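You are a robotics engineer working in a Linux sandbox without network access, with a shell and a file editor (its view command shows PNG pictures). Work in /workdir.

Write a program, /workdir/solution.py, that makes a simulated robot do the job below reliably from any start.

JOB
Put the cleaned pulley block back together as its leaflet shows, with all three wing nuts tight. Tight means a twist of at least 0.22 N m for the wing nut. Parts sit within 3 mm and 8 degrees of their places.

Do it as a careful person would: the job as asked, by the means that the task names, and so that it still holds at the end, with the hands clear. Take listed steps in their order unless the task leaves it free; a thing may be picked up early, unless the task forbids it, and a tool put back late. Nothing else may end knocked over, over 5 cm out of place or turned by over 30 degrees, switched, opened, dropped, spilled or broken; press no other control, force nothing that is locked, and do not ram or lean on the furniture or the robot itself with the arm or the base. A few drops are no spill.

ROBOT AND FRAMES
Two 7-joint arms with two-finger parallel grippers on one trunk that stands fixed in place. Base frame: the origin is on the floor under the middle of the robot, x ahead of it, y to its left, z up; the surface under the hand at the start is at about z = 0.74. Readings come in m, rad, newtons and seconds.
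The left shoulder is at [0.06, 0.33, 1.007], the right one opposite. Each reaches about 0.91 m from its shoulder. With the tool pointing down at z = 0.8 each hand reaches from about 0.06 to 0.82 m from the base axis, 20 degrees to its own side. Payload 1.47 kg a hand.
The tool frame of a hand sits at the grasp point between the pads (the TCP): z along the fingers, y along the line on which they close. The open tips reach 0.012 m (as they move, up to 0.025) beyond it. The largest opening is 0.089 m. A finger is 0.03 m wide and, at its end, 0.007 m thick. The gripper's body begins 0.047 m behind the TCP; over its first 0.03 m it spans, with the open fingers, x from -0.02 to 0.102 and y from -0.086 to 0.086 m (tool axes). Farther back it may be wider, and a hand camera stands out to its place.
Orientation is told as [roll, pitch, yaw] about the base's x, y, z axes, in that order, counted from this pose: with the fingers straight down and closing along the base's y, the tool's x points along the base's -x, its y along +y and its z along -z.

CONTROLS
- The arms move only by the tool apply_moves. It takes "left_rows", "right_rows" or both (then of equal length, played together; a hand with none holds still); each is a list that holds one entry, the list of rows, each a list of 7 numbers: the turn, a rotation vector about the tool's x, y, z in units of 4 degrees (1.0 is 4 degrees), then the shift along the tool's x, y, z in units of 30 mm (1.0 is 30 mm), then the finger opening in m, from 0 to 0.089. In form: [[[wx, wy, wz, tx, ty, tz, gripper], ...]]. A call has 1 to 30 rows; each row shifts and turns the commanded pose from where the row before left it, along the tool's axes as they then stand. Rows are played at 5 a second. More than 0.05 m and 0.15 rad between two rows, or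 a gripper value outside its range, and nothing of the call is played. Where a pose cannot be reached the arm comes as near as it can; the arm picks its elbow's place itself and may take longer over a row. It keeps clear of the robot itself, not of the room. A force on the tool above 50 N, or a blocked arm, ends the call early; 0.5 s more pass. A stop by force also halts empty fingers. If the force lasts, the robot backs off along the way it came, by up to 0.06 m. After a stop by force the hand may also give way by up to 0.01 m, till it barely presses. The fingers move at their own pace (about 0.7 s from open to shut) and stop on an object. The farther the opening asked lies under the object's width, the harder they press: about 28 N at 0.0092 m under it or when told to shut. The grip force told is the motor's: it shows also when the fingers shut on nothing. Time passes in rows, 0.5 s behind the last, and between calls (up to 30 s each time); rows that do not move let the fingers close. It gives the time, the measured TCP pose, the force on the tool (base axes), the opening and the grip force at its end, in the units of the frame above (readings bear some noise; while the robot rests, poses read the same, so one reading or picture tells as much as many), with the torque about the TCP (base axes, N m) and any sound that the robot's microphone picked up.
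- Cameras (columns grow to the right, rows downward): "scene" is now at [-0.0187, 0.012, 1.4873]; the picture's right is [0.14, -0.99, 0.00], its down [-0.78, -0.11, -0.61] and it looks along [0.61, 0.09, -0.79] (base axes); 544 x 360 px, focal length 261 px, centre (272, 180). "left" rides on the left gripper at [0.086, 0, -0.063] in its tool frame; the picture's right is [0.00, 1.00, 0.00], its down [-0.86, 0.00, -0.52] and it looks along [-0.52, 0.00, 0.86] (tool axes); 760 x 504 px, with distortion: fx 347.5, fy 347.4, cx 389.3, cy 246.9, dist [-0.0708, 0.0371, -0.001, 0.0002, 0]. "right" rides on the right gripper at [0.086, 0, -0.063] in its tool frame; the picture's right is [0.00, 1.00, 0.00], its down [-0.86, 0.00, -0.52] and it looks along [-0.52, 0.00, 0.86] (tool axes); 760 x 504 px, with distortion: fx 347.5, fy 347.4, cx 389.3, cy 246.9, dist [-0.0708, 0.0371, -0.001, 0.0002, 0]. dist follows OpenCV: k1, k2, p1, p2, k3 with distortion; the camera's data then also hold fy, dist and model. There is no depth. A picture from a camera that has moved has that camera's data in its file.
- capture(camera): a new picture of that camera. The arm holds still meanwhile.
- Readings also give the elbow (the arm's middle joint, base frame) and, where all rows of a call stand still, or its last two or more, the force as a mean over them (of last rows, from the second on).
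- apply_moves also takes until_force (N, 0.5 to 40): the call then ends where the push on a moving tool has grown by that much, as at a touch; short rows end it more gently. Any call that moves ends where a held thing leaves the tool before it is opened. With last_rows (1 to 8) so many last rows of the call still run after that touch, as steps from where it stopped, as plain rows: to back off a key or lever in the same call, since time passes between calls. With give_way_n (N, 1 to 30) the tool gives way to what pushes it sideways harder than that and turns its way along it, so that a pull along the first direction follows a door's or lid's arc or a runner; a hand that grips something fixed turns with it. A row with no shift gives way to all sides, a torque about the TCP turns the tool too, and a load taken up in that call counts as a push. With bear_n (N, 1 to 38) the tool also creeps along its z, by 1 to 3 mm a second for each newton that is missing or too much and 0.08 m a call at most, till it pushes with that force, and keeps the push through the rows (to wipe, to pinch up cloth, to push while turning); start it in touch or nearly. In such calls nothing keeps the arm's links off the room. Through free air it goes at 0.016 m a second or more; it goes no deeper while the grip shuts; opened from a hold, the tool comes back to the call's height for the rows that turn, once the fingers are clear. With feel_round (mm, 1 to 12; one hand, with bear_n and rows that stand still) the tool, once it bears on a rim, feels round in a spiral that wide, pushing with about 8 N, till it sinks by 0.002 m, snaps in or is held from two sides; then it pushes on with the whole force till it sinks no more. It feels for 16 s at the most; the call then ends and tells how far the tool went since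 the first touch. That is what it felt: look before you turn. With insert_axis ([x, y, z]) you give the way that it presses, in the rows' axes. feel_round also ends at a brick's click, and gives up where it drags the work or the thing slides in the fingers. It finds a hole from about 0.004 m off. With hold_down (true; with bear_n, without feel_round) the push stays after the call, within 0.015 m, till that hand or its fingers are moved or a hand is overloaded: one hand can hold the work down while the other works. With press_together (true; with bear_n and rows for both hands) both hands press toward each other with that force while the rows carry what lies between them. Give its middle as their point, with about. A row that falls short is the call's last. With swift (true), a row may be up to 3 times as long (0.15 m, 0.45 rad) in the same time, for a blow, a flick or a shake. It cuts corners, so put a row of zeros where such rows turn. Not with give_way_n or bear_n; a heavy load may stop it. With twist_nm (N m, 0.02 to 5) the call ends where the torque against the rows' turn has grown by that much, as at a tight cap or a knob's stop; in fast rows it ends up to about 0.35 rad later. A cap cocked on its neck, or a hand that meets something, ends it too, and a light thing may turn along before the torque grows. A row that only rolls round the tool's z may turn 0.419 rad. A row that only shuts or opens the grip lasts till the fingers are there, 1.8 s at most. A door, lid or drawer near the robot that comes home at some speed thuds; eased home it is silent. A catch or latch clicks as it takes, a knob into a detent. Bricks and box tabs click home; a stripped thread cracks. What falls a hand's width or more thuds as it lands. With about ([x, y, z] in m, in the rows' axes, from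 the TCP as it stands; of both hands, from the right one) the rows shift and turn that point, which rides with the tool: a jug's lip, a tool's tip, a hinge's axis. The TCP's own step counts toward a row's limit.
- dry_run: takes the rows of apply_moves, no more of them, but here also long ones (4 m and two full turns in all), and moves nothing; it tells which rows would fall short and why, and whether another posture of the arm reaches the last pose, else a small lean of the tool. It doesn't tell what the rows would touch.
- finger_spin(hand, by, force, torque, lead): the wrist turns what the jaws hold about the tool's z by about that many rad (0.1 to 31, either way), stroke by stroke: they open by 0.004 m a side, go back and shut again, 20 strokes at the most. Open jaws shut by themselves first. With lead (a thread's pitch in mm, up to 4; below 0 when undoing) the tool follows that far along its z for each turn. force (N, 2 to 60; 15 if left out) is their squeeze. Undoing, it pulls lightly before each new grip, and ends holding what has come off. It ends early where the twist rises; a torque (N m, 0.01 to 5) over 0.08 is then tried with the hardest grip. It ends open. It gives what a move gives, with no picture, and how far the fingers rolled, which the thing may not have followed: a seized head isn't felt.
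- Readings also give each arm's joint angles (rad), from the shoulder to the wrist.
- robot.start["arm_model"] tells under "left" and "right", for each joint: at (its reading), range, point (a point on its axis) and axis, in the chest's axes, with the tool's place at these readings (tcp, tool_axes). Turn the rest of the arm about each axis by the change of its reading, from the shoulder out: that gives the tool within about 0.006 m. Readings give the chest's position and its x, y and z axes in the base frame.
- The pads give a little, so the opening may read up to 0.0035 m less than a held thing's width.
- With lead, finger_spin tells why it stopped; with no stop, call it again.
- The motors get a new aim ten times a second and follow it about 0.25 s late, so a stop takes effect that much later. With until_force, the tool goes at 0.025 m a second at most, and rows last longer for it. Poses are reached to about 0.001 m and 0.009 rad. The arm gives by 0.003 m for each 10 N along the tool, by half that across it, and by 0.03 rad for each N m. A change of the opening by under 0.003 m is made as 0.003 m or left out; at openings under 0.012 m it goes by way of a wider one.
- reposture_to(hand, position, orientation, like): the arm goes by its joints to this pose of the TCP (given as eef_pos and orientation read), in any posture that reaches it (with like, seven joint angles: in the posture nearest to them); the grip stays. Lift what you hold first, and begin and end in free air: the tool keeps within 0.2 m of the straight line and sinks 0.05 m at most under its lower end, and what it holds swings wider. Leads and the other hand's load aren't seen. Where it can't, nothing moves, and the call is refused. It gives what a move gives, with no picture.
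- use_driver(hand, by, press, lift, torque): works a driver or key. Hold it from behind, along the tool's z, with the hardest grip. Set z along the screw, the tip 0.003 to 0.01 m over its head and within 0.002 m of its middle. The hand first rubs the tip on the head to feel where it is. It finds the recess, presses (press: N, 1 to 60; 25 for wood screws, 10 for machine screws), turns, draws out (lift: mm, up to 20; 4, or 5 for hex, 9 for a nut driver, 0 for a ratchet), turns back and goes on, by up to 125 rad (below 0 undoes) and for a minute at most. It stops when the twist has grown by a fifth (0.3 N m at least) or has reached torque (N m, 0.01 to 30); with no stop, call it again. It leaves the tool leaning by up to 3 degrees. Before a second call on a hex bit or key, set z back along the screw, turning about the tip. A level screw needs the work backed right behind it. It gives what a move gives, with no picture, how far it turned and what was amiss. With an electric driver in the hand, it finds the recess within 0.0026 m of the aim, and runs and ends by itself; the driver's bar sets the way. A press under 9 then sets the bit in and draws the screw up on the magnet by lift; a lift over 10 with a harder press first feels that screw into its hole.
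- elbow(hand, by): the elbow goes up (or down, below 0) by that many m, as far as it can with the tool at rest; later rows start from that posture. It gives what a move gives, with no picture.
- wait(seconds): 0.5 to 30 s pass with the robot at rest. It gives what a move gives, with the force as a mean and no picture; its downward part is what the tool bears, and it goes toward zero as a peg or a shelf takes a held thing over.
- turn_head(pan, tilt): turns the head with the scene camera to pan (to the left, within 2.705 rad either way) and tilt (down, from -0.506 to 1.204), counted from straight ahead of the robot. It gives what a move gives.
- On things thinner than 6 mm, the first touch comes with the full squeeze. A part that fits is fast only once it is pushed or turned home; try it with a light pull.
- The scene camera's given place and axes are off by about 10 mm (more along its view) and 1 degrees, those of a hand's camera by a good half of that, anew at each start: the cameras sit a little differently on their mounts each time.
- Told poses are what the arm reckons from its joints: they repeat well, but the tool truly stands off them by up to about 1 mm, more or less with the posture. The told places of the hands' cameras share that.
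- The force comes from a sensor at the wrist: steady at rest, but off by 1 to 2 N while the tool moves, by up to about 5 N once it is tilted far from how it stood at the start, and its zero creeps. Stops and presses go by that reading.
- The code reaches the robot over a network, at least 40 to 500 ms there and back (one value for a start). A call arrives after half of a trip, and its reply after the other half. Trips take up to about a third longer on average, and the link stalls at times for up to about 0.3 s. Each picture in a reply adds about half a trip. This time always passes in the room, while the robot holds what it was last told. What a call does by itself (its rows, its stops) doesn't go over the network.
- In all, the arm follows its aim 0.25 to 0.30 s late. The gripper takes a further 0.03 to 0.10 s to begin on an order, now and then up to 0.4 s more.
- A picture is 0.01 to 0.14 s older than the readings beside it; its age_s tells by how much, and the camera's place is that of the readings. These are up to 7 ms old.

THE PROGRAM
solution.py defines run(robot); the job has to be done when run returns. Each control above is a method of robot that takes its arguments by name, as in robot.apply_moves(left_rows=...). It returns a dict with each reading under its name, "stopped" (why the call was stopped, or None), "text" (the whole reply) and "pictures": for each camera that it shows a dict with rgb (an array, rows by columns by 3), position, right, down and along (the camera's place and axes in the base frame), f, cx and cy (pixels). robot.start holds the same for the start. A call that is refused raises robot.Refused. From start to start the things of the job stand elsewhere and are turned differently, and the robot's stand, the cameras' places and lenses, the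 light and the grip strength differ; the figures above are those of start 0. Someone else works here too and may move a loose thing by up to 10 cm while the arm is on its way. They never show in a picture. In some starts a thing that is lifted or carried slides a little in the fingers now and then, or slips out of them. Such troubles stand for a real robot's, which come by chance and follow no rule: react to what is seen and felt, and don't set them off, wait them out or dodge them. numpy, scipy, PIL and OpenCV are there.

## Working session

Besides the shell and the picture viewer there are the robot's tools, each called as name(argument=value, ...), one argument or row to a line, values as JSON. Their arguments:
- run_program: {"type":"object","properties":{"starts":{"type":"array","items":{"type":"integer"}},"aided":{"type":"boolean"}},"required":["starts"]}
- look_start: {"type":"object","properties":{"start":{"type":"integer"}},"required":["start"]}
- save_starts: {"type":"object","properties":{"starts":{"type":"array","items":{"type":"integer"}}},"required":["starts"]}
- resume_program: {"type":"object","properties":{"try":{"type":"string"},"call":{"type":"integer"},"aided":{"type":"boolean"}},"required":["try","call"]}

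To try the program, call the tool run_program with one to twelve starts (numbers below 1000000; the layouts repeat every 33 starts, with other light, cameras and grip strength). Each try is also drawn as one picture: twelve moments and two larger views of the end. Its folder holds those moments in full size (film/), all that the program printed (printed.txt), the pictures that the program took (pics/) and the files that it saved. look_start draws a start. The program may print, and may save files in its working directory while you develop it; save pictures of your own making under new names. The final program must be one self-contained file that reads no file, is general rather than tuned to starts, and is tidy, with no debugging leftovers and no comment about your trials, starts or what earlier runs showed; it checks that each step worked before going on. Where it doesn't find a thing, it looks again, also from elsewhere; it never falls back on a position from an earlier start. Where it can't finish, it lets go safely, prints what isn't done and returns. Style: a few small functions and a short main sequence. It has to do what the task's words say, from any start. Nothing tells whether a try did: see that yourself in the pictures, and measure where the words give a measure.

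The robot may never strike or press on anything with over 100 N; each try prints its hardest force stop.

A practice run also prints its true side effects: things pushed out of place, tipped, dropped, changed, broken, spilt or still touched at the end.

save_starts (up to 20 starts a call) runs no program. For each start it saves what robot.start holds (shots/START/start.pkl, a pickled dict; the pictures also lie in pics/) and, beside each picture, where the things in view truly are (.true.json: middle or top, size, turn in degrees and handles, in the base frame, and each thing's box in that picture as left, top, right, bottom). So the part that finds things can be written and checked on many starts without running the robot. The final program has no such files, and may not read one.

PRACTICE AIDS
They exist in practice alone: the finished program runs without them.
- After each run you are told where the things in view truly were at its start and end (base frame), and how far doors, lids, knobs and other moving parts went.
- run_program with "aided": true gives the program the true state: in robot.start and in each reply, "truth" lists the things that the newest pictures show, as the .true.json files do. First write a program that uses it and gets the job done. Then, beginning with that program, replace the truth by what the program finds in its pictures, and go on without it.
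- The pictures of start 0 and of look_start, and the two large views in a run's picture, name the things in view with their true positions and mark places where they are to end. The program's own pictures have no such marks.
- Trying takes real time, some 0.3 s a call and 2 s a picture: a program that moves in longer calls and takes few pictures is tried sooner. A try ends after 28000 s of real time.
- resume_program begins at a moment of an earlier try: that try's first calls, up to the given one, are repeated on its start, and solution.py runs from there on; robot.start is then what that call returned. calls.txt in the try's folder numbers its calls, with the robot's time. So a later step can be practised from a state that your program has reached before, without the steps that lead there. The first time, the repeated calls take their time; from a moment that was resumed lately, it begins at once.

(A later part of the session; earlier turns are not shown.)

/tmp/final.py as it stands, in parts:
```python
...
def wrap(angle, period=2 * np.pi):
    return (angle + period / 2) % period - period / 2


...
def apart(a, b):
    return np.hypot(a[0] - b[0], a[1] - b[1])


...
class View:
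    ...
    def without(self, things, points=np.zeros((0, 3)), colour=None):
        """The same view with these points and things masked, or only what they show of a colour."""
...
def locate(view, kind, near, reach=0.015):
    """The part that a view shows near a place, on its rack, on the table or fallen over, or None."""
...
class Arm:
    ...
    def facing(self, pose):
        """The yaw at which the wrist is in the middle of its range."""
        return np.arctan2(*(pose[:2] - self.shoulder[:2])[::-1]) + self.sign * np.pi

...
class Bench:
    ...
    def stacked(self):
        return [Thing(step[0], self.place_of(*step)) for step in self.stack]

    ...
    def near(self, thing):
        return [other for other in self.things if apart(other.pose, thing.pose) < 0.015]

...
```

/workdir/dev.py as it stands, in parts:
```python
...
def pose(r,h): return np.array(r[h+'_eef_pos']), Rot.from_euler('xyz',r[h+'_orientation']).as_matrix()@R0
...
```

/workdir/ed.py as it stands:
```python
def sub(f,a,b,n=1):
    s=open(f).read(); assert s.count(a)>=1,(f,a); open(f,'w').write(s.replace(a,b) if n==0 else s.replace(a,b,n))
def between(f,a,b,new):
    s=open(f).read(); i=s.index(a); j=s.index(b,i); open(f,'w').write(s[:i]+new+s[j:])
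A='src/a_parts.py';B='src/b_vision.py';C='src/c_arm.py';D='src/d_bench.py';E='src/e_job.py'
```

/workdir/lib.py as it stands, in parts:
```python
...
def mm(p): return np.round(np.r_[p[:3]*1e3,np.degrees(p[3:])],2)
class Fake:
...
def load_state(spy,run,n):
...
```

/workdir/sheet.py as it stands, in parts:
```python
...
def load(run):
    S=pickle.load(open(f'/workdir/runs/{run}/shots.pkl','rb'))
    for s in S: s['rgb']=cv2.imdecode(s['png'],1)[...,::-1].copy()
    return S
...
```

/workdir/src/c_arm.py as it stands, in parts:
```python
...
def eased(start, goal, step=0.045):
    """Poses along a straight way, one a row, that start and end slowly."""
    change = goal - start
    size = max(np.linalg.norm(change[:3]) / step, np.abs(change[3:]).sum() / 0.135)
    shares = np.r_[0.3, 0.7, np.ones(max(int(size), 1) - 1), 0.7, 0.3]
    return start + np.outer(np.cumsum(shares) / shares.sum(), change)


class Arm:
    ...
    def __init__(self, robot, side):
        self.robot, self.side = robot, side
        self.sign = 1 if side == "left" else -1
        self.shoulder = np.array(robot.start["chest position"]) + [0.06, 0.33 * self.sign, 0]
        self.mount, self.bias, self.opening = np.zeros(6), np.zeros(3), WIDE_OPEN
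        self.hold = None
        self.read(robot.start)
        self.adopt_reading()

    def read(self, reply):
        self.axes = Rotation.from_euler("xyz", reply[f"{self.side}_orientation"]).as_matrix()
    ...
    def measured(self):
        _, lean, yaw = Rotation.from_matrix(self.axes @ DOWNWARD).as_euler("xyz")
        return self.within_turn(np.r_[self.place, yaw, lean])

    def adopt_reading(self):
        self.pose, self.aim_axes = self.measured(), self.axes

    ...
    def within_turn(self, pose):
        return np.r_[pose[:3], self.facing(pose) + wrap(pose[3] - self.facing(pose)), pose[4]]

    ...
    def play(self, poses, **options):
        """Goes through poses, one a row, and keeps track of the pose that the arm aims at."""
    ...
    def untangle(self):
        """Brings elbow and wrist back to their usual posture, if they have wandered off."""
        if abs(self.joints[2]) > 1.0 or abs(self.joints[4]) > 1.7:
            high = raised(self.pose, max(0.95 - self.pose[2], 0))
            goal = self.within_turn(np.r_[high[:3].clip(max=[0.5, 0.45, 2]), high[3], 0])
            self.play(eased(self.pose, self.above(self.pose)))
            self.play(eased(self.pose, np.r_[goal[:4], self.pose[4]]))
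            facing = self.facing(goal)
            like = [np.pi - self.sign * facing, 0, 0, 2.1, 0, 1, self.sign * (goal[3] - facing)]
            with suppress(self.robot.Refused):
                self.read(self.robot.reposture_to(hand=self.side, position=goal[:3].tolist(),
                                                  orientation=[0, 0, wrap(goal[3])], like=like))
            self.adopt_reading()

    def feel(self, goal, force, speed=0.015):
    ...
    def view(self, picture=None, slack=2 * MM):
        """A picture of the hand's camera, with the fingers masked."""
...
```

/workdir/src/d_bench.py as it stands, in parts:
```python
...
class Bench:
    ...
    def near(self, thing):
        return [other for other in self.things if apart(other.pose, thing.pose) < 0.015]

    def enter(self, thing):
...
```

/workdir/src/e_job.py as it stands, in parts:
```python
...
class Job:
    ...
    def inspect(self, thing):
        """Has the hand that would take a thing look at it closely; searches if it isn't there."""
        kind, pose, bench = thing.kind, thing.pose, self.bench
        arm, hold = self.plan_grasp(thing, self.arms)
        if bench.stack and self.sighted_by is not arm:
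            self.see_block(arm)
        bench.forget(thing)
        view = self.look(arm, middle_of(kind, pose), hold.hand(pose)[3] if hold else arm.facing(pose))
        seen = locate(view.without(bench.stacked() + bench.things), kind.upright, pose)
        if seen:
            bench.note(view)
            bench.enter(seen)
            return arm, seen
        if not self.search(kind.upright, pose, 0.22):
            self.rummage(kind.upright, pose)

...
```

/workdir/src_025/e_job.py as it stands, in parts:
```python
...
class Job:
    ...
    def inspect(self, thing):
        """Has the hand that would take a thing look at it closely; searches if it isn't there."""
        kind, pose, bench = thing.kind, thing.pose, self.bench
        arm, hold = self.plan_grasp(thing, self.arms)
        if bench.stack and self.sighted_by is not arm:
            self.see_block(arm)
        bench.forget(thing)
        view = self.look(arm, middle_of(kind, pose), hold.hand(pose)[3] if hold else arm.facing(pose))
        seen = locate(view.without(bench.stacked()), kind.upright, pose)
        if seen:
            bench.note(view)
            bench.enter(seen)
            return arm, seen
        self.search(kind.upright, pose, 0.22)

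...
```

```bash
cd /workdir && for x in 135:250 135:287 135:310 135:543 146:145; do s=${x%:*}; n=${x#*:}; ./rng 031_start$s $n $n | grep -v -e TROU -e '^$'| cut -c1-220; done; ./lg 031_start135 | grep -B3 -A6 'has been moved' | grep -e hover -e search -e 'locate.*0\.[89]' | cut -c1-120; ./lg 031_start174 | grep -B3 -A8 'has been moved' | grep -e hover -e search -e 'locate.* 0\.[89]' | cut -c1-120; ./lg 031_start135 | sed -n '/^\[287\]/,/^\[335\]/p' | grep -v -e 'locate.* 0\.[1-4]. 0' -e block | cut -c1-120; python - <<'E'
from lib import *
job=load_state(None,'031_start178',227);print([(t.kind.name,mm(t.pose)[:2].round().tolist()) for t in job.bench.things if apart(t.pose,[.561,.171])<0.08])
E
```

```text
[250]  l 22  [0.4913, 0.0812, 0.8358] [0.0, 0.3, 175.8] F [0.5, -0.3, 0.5] w 0.0 15.0 q [0.65, 0.27, -0.13, 2.11, 0.05, 0.76, 0.42] t 611.3 STOP15 the held thing left the tool; the commanded 
[287]  r 24  [0.5974, -0.1489, 0.7926] [0.0, 0.3, -133.8] F [-0.2, 0.5, -0.4] w 0.0012 2.9 q [0.67, 0.58, -0.39, 1.82, 0.3, 0.79, -0.68] t 698.1 STOP12 the held thing left the tool; the commanded
[310]  r 20  [0.4447, 0.0284, 0.8324] [0.0, -0.1, 175.9] F [-0.4, 0.6, -0.2] w 0.0 20.1 q [1.44, 0.47, -0.75, 1.97, 0.42, 0.86, 0.53] t 748.5 STOP16 the held thing left the tool; the commanded
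[543]  r 24  [0.4662, -0.0618, 0.8587] [0.2, 0.1, -58.2] F [0.0, 0.0, 0.1] w 0.0 21.8 q [1.07, 0.22, -0.5, 2.13, 0.15, 0.82, -1.65] t 1238.4 STOP18 the held thing left the tool; the commanded
[145]  l 30  [0.6917, 0.3124, 0.838] [0.1, 0.0, -117.1] F [0.3, 0.2, -0.1] w 0.0 22.7 q [0.26, 0.7, -0.32, 1.45, 0.24, 1.02, 0.99] t 335.6 STOP5 the held thing left the tool; the commanded p
[87] locate spacer False 0.74 0.98 1.0 [708.61 184.49 740.     0.  ] True
[89] hover spacer False left 0.0 195.0 0.02 [3.6 3.6 0.  0. ]
[94] locate spacer False 0.74 0.97 1.0 [761.77 112.56 740.     0.  ] True
[94] search spacer [708.61 184.49 740.  ] [761.77 112.56 740.     0.  ] 1
[322] locate wing nut False 0.74 0.97 0.9 [457.09 158.68 740.   -52.22] True
[324] hover wing nut False left 0.0 180.0 0.06 [-3.   -3.    0.    3.09]
[329] locate wing nut False 0.74 0.91 0.78 [415.84 118.69 740.   -51.52] True
[329] search wing nut [457.09 158.68 740.  ] [415.84 118.69 740.   -51.52] 1
[331] locate wing nut False 0.74 0.92 0.83 [415.96 119.33 740.   -51.47] True
[336] hover wing nut False left 0.0 180.0 0.9 [0. 0. 0. 0.]
[287] TROUBLE the right arm has not got where it was sent
[295] locate cover plate False 0.754 0.79 0.44 [ 629.65 -180.78  754.     57.35] True
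[295] locate cover plate False 0.74 0.81 0.5 [ 631.71 -182.47  740.     54.95] True
[295] search cover plate [ 598.67 -147.15  740.  ] [ 631.71 -182.47  740.     54.95] 1
[297] locate cover plate False 0.754 0.92 0.52 [ 631.78 -181.9   754.     53.59] True
[297] locate cover plate False 0.74 0.94 0.45 [ 630.14 -181.35  740.     53.61] True
[299] hover cover plate False right 0.0 180.0 0.93 [1.72 3.44 0.   2.15]
[301] gripped 0.0 [ 0.65  0.62 -0.22 -0.1   0.11]
[301] TROUBLE the jaws have not closed on the cover plate
[305] locate cover plate False 0.754 0.73 0.17 [ 620.22 -171.12  754.     55.45] True
[305] locate cover plate False 0.74 0.98 0.93 [ 619.55 -171.38  740.     52.43] True
[307] hover cover plate False right 0.0 180.0 0.96 [0. 0. 0. 0.]
[309] gripped 0.0595 [ 0.3   0.41 -1.48  0.09 -0.11]
[310] TROUBLE the right arm has not got where it was sent
[314] on cover plate 0.13 [  0.     0.     0.   -10.74]
[325] locate cover plate False 0.754 0.54 0.32 [464.05 -53.82 754.     4.89] True
[325] locate cover plate False 0.74 0.6 0.85 [460.73 -61.71 740.     3.96] True
[325] search cover plate [445.01  29.58 740.  ] [460.73 -61.71 740.     3.96] 1
[330] locate cover plate False 0.754 0.71 0.27 [459.01 -59.57 754.     4.56] True
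[330] locate cover plate False 0.74 0.94 0.91 [458.77 -61.93 740.     4.42] True
[332] hover cover plate False right 0.0 180.0 0.97 [0. 0. 0. 0.]
[334] gripped 0.0595 [ 0.15 -1.11 -1.28 -0.09 -0.11]
[337] seat cover plate 4.5 True [ 1.14  0.21  3.6  -0.09  0.11] [ 2.3  0.5 -2.2]
[341] on cover plate 0.96 [0. 0. 0. 0.]
[341] STATE fit cover plate 0 45 t 820.0
[346] locate washer False 0.74 0.99 0.41 [700.43 117.55 740.     0.  ] True
[346] locate washer False 0.755 0.99 1.0 [700.47 117.18 755.     0.  ] True
[348] hover washer False left 0.0 179.90524292298795 1.0 [0. 0. 0. 0.]
[350] gripped 0.0216 [-0.4   0.28  0.62  0.11  0.11]
[353] seat washer 4.5 False [-0.26 -0.35  3.7   0.05  0.17] [ 0.4  0.  -0.2]
[357] on washer 0.8 [-0.6  0.   0.   0. ]
[357] STATE fit washer 1 50 t 856.4
[359] locate washer False 0.74 0.99 0.47 [711.61  64.13 740.     0.  ] True
[359] locate washer False 0.755 0.99 0.96 [711.97  63.55 755.     0.  ] True
[361] hover washer False left 0.0 179.77326873764488 1.0 [-0.6  0.   0.   0. ]
[363] gripped 0.0216 [ 0.11 -0.14  0.68 -0.02  0.06]
[366] seat washer 4.5 False [ 0.16 -0.39  3.1   0.18 -0.11] [0.3 0.2 0. ]
[370] on washer 0.94 [0.6 0.  0.  0. ]
[370] STATE fit washer 0 50 t 882.3
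[375] locate washer False 0.74 0.99 0.42 [721.78   9.45 740.     0.  ] True
[375] locate washer False 0.755 0.99 1.0 [722.05   9.79 755.     0.  ] True
[377] hover washer False right 14.999999999999998 155.77326873764486 1.0 [0. 0. 0. 0.]
[379] gripped 0.0212 [-0.07 -0.22  0.2  -0.13 -0.22]
[382] seat washer 4.5 False [-0.3  -0.52  2.9   0.03 -0.1 ] [-0.2  1.1 -0.5]
[386] on washer 0.83 [-1.2 -0.6  0.   0. ]
[386] STATE fit washer -1 50 t 919.3
[388] locate wing nut False 0.74 0.95 0.92 [612.27 -64.94 740.   -14.32] True
[390] hover wing nut False right 0.0 180.0 0.89 [1.2 0.  0.  0. ]
[392] gripped 0.0152 [-0.39  0.16 -0.18 -0.27 -0.17]
[395] seat wing nut 4.5 True [-0.    0.41  7.7   0.03  0.11] [ 0.   1.  -0.4]
[396] started None [ 496.18   28.22  825.52 -230.91    0.  ] [-1.3 -0.8  3.1] [-0.2   0.05  0.02]
[400] STATE start_nut 1 t 949.9
[406] stroke 6.5 0.0032 [ 1.   1.1 -0.5] [-0.1  -0.02 -0.03]
[410] stroke 5.87 0.0032 [ 2.1 -0.7 -0.3] [-0.08  0.02  0.04]
[414] stroke 5.25 0.0032 [ 2.4 -1.   0. ] [-0.07  0.05  0.04]
[418] stroke 4.62 0.0032 [ 2.  -0.6 -0.2] [-0.12  0.01  0.04]
[422] stroke 4.0 0.0032 [ 1.6 -1.   0.2] [-0.25 -0.06  0.02]
[426] stroke 3.37 0.0032 [-0.3 -1.5  0.7] [-0.14  0.02  0.  ]
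[430] stroke 2.75 0.0032 [ 2.3 -1.3 -0.2] [-0.07  0.02  0.03]
[434] stroke 2.12 0.0032 [-0.7 -2.   0.3] [-0.12  0.01  0.02]
[438] stroke 1.5 0.0032 [-0.6  0.8 -0.3] [-0.11 -0.03  0.  ]
[442] stroke 0.87 0.0032 [-0.7  0.5  0.1] [-0.05 -0.01  0.01]
[446] stroke 0.25 0.0032 [-0.9 -1.3  0.1] [-0.08  0.01  0.06]
[452] twist 0.21 [496.86  28.57 828.55 -88.12  -0.17] [-5.8 -5.6 19.7] 0.0032
[453] twist 0.26 [497.56  29.57 828.55 -97.92  -0.11] [-6.6 -6.  22.7] 0.0036
[454] twist 0.32 [ 498.76   31.37  828.05 -107.89    0.52] [-4.3 -4.  23.8] 0.0036
[455] stroke 0.05 0.0032 [3.4 2.9 5. ] [ 0.11 -0.14  0.14]
[460] STATE screw_down 1 t 1068.6
[460] NUTS [(0.32, 0.0)]
[462] locate wing nut False 0.74 0.94 0.87 [ 413.38 -184.22  740.      3.84] True
[464] hover wing nut False right 0.0 180.0 0.85 [0. 0. 0. 0.]
[466] gripped 0.0152 [-0.72 -0.51  0.09 -0.26 -0.29]
[469] seat wing nut 4.5 True [-0.6   0.91  7.9   0.18 -0.11] [-0.4  0.6  0.3]
[470] started None [ 445.46   49.67  825.69 -225.7     0.17] [2.3 1.3 2.5] [-0.05  0.    0.02]
[474] STATE start_nut 0 t 1100.1
[480] stroke 6.5 0.0032 [2.3 0.9 1.7] [-0.07 -0.01 -0.04]
[484] stroke 5.87 0.0032 [-0.6 -0.2  0.1] [-0.09 -0.02  0.03]
[488] stroke 5.25 0.0032 [-0.1  0.4  0.2] [-0.06  0.06  0.  ]
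[492] stroke 4.62 0.0032 [-0.6  0.4  0. ] [-0.08  0.    0.  ]
[496] stroke 4.0 0.0032 [0.4 0.5 0. ] [-0.11  0.07  0.  ]
[500] stroke 3.37 0.0032 [-0.4  0.5  0. ] [-0.06  0.    0.  ]
[504] stroke 2.75 0.0032 [-0.2  0.1  0. ] [-0.01  0.04  0.02]
[508] stroke 2.12 0.0032 [-0.4  0.2  0.1] [-0.02  0.    0.  ]
[512] stroke 1.5 0.0032 [-0.4  0.6  0.4] [-0.04 -0.04 -0.01]
[516] stroke 0.87 0.0032 [-0.3  0.4 -0.1] [-0.02 -0.03 -0.01]
[520] stroke 0.25 0.0032 [-0.4  0.8 -0.1] [-0.01 -0.06  0.  ]
[526] twist 0.14 [ 445.05   48.45  827.66 -195.39   -0.  ] [-5.8 -4.8 19.2] 0.0032
[527] twist 0.24 [ 446.15   50.35  827.56 -204.9    -0.11] [-6.5 -3.  20.8] 0.0032
[528] twist 0.3 [ 446.25   50.55  827.46 -214.87    0.  ] [-7.9 -4.8 26.2] 0.0036
[529] twist 0.34 [ 446.45   50.85  827.26 -224.72    0.  ] [-7.4 -5.9 29. ] 0.0036
[530] stroke 0.0 0.0032 [1.1 3.1 5.5] [-0.01 -0.07  0.18]
[534] STATE screw_down 0 t 1216.5
[534] NUTS [(0.32, 0.0), (0.34, 0.0)]
[536] locate wing nut True 0.74 0.83 0.63 [ 423.84  -12.15  740.   -142.06] True
[536] search wing nut [440.   0. 740.] [ 423.84  -12.15  740.   -142.06] 1
[538] locate wing nut True 0.74 0.78 0.58 [ 424.3   -11.79  740.   -144.31] True
[540] hover wing nut True right 0.0 0.0 0.67 [-3.6  -3.6   0.    3.11]
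[542] gripped 0.0331 [ 0.19  0.13 -1.23 -0.3  -0.11]
[543] TROUBLE the right arm has not got where it was sent
[549] locate wing nut True 0.74 0.2 0.0 [428.68 -25.09 740.   145.54] True
[549] search wing nut [458.38 -47.09 740.  ] None 1
[551] locate wing nut False 0.74 0.92 0.82 [ 463.05 -167.71  740.     87.92] True
[556] hover wing nut False right 0.0 180.0 0.87 [0.  0.6 0.  0. ]
[558] gripped 0.0152 [-0.71  0.18  0.07  0.35 -0.11]
[561] seat wing nut 4.5 True [ 0.16 -0.11  7.1  -0.02  0.11] [ 0.  -0.2 -0.1]
[562] started None [ 395.25   69.47  825.57 -220.08    0.11] [-0.9 -0.6  2.6] [-0.03  0.01  0.01]
[566] STATE start_nut -1 t 1288.2
[572] stroke 6.5 0.0032 [-0.1 -0.2  0.1] [-0.04  0.   -0.02]
[576] stroke 5.87 0.0032 [-0.5  0.4  0.1] [0.   0.05 0.01]
[580] stroke 5.25 0.0032 [-0.3  0.   0.2] [0.01 0.   0.01]
[584] stroke 4.62 0.0032 [ 0.2 -0.9  2.7] [-0.01  0.04  0.04]
[588] stroke 4.0 0.0032 [ 0.1 -0.1  0.3] [-0.02  0.06  0.02]
[592] stroke 3.37 0.0032 [0.2 0.  0.4] [-0.04  0.    0.03]
[596] stroke 2.75 0.0032 [-0.4  0.3  0.1] [-0.04  0.04  0.02]
[600] stroke 2.12 0.0032 [ 0.4 -1.9  0.4] [-0.05  0.06  0.02]
[604] stroke 1.5 0.0032 [-0.2 -0.2 -0.4] [-0.01  0.02  0.02]
[608] stroke 0.87 0.0032 [ 0.7  0.1 -0.2] [-0.04  0.07  0.03]
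[612] stroke 0.25 0.0032 [0.1 0.3 0.2] [-0.02  0.05  0.01]
[618] twist 0.23 [396.11  72.58 827.97 -98.61   0.23] [-3.  -3.4 18.2] 0.0032
[619] twist 0.37 [ 396.41   73.78  827.77 -108.35    0.4 ] [-2.7 -2.  21.3] 0.0036
[620] stroke 0.01 0.0036 [2.9 4.1 4.5] [ 0.08 -0.01  0.31]
[623] STATE screw_down -1 t 1402.2
[623] NUTS [(0.32, 0.0), (0.34, 0.0), (0.37, 0.0)]
[630] twist 0.26 [ 494.11   23.45  828.37 -127.71    0.52] [-6.  -4.1 17.9] 0.0036
[631] twist 0.31 [ 495.21   25.15  828.47 -137.4     0.63] [-4.8 -3.7 21.8] 0.0036
[632] twist 0.3 [ 496.31   26.35  828.37 -147.48    0.69] [-2.5 -0.9 22. ] 0.0036
[633] twist 0.34 [ 496.51   27.25  827.87 -157.22    0.69] [-4.7 -1.6 28.1] 0.0036
[634] stroke 0.0 0.0032 [2.6 3.8 8. ] [ 0.15 -0.1   0.12]
[639] STATE screw_down 1 t 1436.8
[639] NUTS [(0.34, 0.0), (0.34, 0.0), (0.37, 0.0)]
[646] twist 0.46 [467.62  75.07 828.45 -86.8    0.57] [ 2.4  0.8 15.5] 0.0036
[647] stroke 0.0 0.0032 [4.3 2.3 6.2] [0.11 0.07 0.09]
[650] STATE screw_down 0 t 1458.3
[650] NUTS [(0.34, 0.0), (0.46, 0.0), (0.37, 0.0)]
[657] twist 0.37 [ 444.04  126.21  828.45 -152.41    0.92] [-1.1 -3.1 18.2] 0.0036
[658] stroke 0.0 0.0032 [4.1 4.4 4.9] [ 0.14 -0.12  0.24]
[661] STATE screw_down -1 t 1482.5
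[661] NUTS [(0.34, 0.0), (0.46, 0.0), (0.37, 0.0)]
[('sheave', [552.0, 158.0]), ('sheave', [561.0, 171.0])]
```

save_starts(
  starts=[139],
)

```text
shots/139: start.pkl, pics/000_scene.true.json, pics/000_right.true.json, pics/000_left.true.json
```

```bash
cd /workdir && python - <<'E'
from lib import *
S=sorted(int(d) for d in os.listdir('shots'))
print(len(S))
for s in S:
    st=pickle.load(open(f'shots/{s}/start.pkl','rb'))
    o=[]
    for side in('left','right'):
        a=Arm(Fake(st),side);q=a.joints;f=a.facing(a.pose)
        like=np.array([np.pi-a.sign*f,0,0,2.1,0,1,a.sign*(a.pose[3]-f)])
        o.append((mm(a.pose)[:4].round(),q,np.round(np.degrees(a.pose[3]-f))))
    if s in(0,1,2,3,7,139) or max(abs(x[1][2]) for x in o)>1 or max(abs(x[1][4]) for x in o)>0.6: print(s,*o[0],'|',*o[1])
E
grep -h 'apply . 2[0-9] ' runs/031_start1*/log.txt | grep -e '^\[[12]\]' | sed -e 's/ M \[[^]]*\]//' -e 's/ F \[[^]]*\]//' -e 's/    apply//' | cut -c1-150; grep -c repos runs/031*/log.txt
```

```text
34
0 [ 366.  138. 1076.    0.] [ 1.07 -0.44 -0.4   2.12 -0.17  1.44 -2.42] -148.0 | [ 428. -175. 1070.    0.] [ 1.46 -0.45 -0.85  2.01 -0.34  1.45 -2.44] 157.0
1 [ 357.  161. 1090.    0.] [ 1.07 -0.51 -0.41  2.12 -0.2   1.5  -2.42] -150.0 | [ 375. -112. 1090.   -0.] [ 0.85 -0.33 -0.2   2.01 -0.06  1.45 -2.48] 145.0
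2 [ 426.  322. 1022.    0.] [ 0.93 -0.54 -0.74  2.24 -0.36  1.33 -2.78] -179.0 | [ 382.  -85. 1086.    0.] [ 0.81 -0.25 -0.14  1.96 -0.03  1.43 -2.46] 143.0
3 [ 417.  200. 1089.    0.] [ 0.66 -0.34 -0.25  2.02 -0.09  1.45 -2.71] -160.0 | [ 433. -164. 1073.    0.] [ 1.48 -0.41 -0.87  1.98 -0.31  1.45 -2.44] 156.0
5 [448. 116. 983.   0.] [ 0.45 -0.1   0.05  2.1   0.    1.14 -2.64] -151.0 | [ 470. -216.  989.    0.] [ 1.78 -0.71 -1.22  2.1  -0.68  1.38 -2.32] 164.0
7 [ 442.  134. 1009.   -0.] [ 0.7  -0.16 -0.21  2.09 -0.04  1.21 -2.64] -153.0 | [ 474. -255. 1012.   -0.] [ 1.62 -0.65 -1.15  2.08 -0.59  1.4  -2.46] 170.0
12 [ 528.  282. 1020.    0.] [ 1.72 -0.4  -1.41  1.9  -0.41  1.33 -2.72] -174.0 | [ 382.  -85. 1085.    0.] [ 0.79 -0.25 -0.12  1.96 -0.03  1.43 -2.47] 143.0
16 [ 434.  159. 1046.    0.] [ 0.7  -0.24 -0.24  2.05 -0.06  1.32 -2.66] -155.0 | [ 587. -224.  987.    0.] [-0.89  0.73  1.48  1.67 -0.73  1.44 -2.46] 169.0
22 [474. 246. 986.   0.] [ 1.56 -0.52 -1.16  2.14 -0.5   1.26 -2.53] -168.0 | [ 440. -143. 1061.    0.] [ 1.52 -0.33 -0.9   1.97 -0.27  1.4  -2.45] 154.0
23 [564. 216. 986.   0.] [ 2.18 -0.63 -1.64  1.77 -0.64  1.36 -2.47] -167.0 | [ 440. -145. 1048.    0.] [ 1.46 -0.32 -0.87  2.01 -0.25  1.35 -2.48] 154.0
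24 [476. 243. 999.   0.] [ 1.56 -0.51 -1.15  2.11 -0.48  1.29 -2.53] -168.0 | [ 442. -137. 1053.    0.] [ 1.46 -0.29 -0.87  1.98 -0.23  1.36 -2.48] 153.0
30 [ 437.  153. 1038.    0.] [ 0.7  -0.22 -0.23  2.06 -0.05  1.29 -2.66] -155.0 | [ 539. -306.  995.   -0.] [ 1.76 -0.46 -1.5   1.92 -0.48  1.28 -2.73] 177.0
139 [434. 160. 996.   0.] [ 0.69 -0.22 -0.24  2.18 -0.06  1.18 -2.67] -155.0 | [ 434. -312. 1017.    0.] [-1.14 -0.68  0.93  2.22  0.53  1.4   2.71] 177.0
[1]  r 27  [0.4272, -0.3765, 1.0176] [-0.2, -0.1, -74.7] w 0.0889 0.1 q [-2.54, -1.93, 0.47, 2.07, 1.35, 2.69, 3.06] t 4.1 
[2]  l 29  [0.4596, 0.0455, 0.9798] [0.1, -0.1, 90.0] w 0.0888 0.1 q [1.13, 0.07, -0.52, 1.93, 0.04, 1.15, -0.98] t 10.9 
runs/031_start135/log.txt:5
runs/031_start139/log.txt:0
runs/031_start146/log.txt:5
runs/031_start153/log.txt:6
runs/031_start154/log.txt:4
runs/031_start161/log.txt:3
runs/031_start163/log.txt:5
runs/031_start174/log.txt:7
runs/031_start178/log.txt:10
runs/031_start189/log.txt:3
```

```bash
cd /workdir && python - <<'E'
from ed import *
sub(C,'''        self.read(robot.start)
        self.adopt_reading()
''','''        self.read(robot.start)
        self.pose = np.r_[self.place, self.facing(self.place) + self.sign * self.joints[6], 0]
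        self.adopt_reading()
''')
sub(C,"        return self.within_turn(np.r_[self.place, yaw, lean])","        return np.r_[self.place, self.pose[3] + wrap(yaw - self.pose[3]), lean]")
sub(C,"        if abs(self.joints[2]) > 1.0 or abs(self.joints[4]) > 1.7:","        if (np.abs(self.joints[[1, 2, 4, 6]]) > [1.5, 1.0, 1.7, 3.0]).any():")
sub(C,'''            self.play(eased(self.pose, np.r_[goal[:4], self.pose[4]]))
''','''            self.play(eased(self.pose, np.r_[goal[:3], self.pose[3:]]))
''')
sub(C,'''like=like))
''','''like=like))
                self.pose = goal
''')
sub(C,'''            goal = self.within_turn(np.r_[high[:3].clip(max=[0.5, 0.45, 2]), high[3], 0])
''','''            goal = np.r_[high[:3].clip(max=[0.5, 0.45, 2]), 0, 0]
            facing = self.facing(goal)
            goal[3] = np.clip(high[3], facing - 2.2, facing + 2.2)
''')
sub(C,'''            facing = self.facing(goal)
            like =''','''            like =''')
sub(D,'''        return [other for other in self.things if apart(other.pose, thing.pose) < 0.015]''',
'''        return [other for other in self.things if apart(other.pose, thing.pose)
                < max(0.015, min(other.kind.width, thing.kind.width) / 2)]''')
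sub(E,'''        seen = locate(view.without(bench.stacked() + bench.things), kind.upright, pose)
        if seen:''','''        seen = locate(view.without(bench.stacked()), kind.upright, pose)
        if seen and not (seen.kind.fallen and any(bench.near(seen))):''')
sub(E,"any(bench.near(seen))","bench.near(seen)")
E
sed -n '/def untangle/,/def feel/p' src/c_arm.py; sed -n '/def inspect/,/def see_block/p' src/e_job.py; grep -h -B3 -A1 repos runs/031_start178/log.txt | grep -e apply -e repos | sed -e 's/ M \[[^]]*\]//' -e 's/ F \[[^]]*\]//' -e 's/    apply//' -e "s/{'hand.*}//" | cut -c1-150 | head -16
```

```text
    def untangle(self):
        """Brings elbow and wrist back to their usual posture, if they have wandered off."""
        if (np.abs(self.joints[[1, 2, 4, 6]]) > [1.5, 1.0, 1.7, 3.0]).any():
            high = raised(self.pose, max(0.95 - self.pose[2], 0))
            goal = np.r_[high[:3].clip(max=[0.5, 0.45, 2]), 0, 0]
            facing = self.facing(goal)
            goal[3] = np.clip(high[3], facing - 2.2, facing + 2.2)
            self.play(eased(self.pose, self.above(self.pose)))
            self.play(eased(self.pose, np.r_[goal[:3], self.pose[3:]]))
            like = [np.pi - self.sign * facing, 0, 0, 2.1, 0, 1, self.sign * (goal[3] - facing)]
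            with suppress(self.robot.Refused):
                self.read(self.robot.reposture_to(hand=self.side, position=goal[:3].tolist(),
                                                  orientation=[0, 0, wrap(goal[3])], like=like))
                self.pose = goal
            self.adopt_reading()

    def feel(self, goal, force, speed=0.015):
    def inspect(self, thing):
        """Has the hand that would take a thing look at it closely; searches if it isn't there."""
        kind, pose, bench = thing.kind, thing.pose, self.bench
        arm, hold = self.plan_grasp(thing, self.arms)
        if bench.stack and self.sighted_by is not arm:
            self.see_block(arm)
        bench.forget(thing)
        view = self.look(arm, middle_of(kind, pose), hold.hand(pose)[3] if hold else arm.facing(pose))
        seen = locate(view.without(bench.stacked()), kind.upright, pose)
        if seen and not (seen.kind.fallen and bench.near(seen)):
            bench.note(view)
            bench.enter(seen)
            return arm, seen
        if not self.search(kind.upright, pose, 0.22):
            self.rummage(kind.upright, pose)

    def find(self, kind):
        """A loose part of this kind, and the arm that has just seen it."""
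        for _ in range(6):
            if not self.bench.loose(kind) and not self.search(kind, WORK_SITE, np.inf):
                break
            if found := self.inspect(max(self.bench.loose(kind), key=lambda thing: thing.score)):
                return found
        raise Trouble(f"no {kind.name} is to be seen")

    def see_block(self, arm):
[32]  l 4  [0.2618, 0.0282, 0.862] [0.0, 20.1, -168.1] w 0.0888 0.0 q [0.12, -0.45, 1.05, 2.67, 0.08, 0.62, 1.29] t 68.7 
[33]  l 4  [0.2625, 0.0277, 0.9514] [0.1, 20.1, -168.1] w 0.0888 0.0 q [0.26, -0.61, 0.83, 2.54, 0.14, 0.92, 1.15] t 70.2 
[34]     repos l   [0.2618, 0.0278, 0.9496] [0.1, 0.0, -168.4] w 0.0888 0.0 q [0.95, -0.34, 0.03, 2.44, 0.01, 1.04, 1.18] t 72.0 
[35]  l 21  [0.4184, 0.4411, 1.0222] [0.2, -0.1, 90.4] w 0.0888 0.1 q [1.02, -0.78, -0.97, 2.18, -0.62, 1.48, -1.3] t 76.9 
[52]  r 18  [0.42, -0.4397, 1.0203] [0.1, 0.2, -89.9] w 0.0888 0.0 q [0.12, -0.37, -0.36, 2.23, -0.13, 1.26, -1.75] t 124.2 
[53]  l 4  [0.4198, 0.4403, 1.0217] [-0.2, -0.1, 90.1] w 0.0888 0.0 q [1.19, -0.98, -1.0, 2.16, -0.78, 1.63, -1.15] t 125.7 
[54]  l 4  [0.4198, 0.4403, 1.0217] [-0.2, -0.1, 90.1] w 0.0888 0.1 q [1.19, -0.98, -1.0, 2.16, -0.78, 1.63, -1.15] t 127.2 
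[55]     repos l   [0.4198, 0.4399, 1.0197] [-0.1, 0.2, 89.9] w 0.0888 0.1 q [-0.27, -0.34, -0.02, 2.23, -0.0, 1.25, -1.86] t 129.8 
[56]  l 22  [0.3831, 0.0077, 0.8617] [-0.2, 19.8, -177.8] w 0.0888 0.2 q [-0.71, -0.44, 1.6, 2.45, 0.31, 0.5, 0.71] t 134.9 
[58]  l 4  [0.3831, 0.0076, 0.8617] [-0.2, 19.8, -177.9] w 0.0888 0.2 q [-0.71, -0.44, 1.6, 2.45, 0.31, 0.5, 0.71] t 136.7 
[59]  l 4  [0.383, 0.0075, 0.9511] [0.0, 20.0, -177.8] w 0.0888 0.1 q [-0.4, -0.5, 1.21, 2.34, 0.3, 0.77, 0.66] t 138.2 
[60]     repos l   [0.3825, 0.0066, 0.9504] [-0.1, -0.2, -177.8] w 0.0888 0.0 q [0.72, -0.02, 0.07, 2.12, 0.0, 1.05, 0.82] t 140.4 
[61]  l 16  [0.3962, 0.0478, 0.8619] [-0.2, 20.0, 139.9] w 0.0888 0.0 q [0.73, -0.1, -0.03, 2.63, -0.02, 0.26, 0.02] t 144.3 
[84]  r 18  [0.4204, -0.4401, 1.0195] [0.0, 0.0, -90.0] w 0.0888 0.0 q [0.14, -0.37, -0.38, 2.23, -0.14, 1.26, -1.74] t 208.0 
[85]  l 4  [0.4207, 0.4409, 1.0207] [0.1, 0.2, 90.0] w 0.0888 0.1 q [1.22, -1.0, -1.01, 2.15, -0.79, 1.64, -1.14] t 209.5 
[86]  l 4  [0.4207, 0.4409, 1.0207] [0.1, 0.2, 90.0] w 0.0888 0.0 q [1.22, -1.0, -1.01, 2.15, -0.79, 1.64, -1.14] t 211.0 
```

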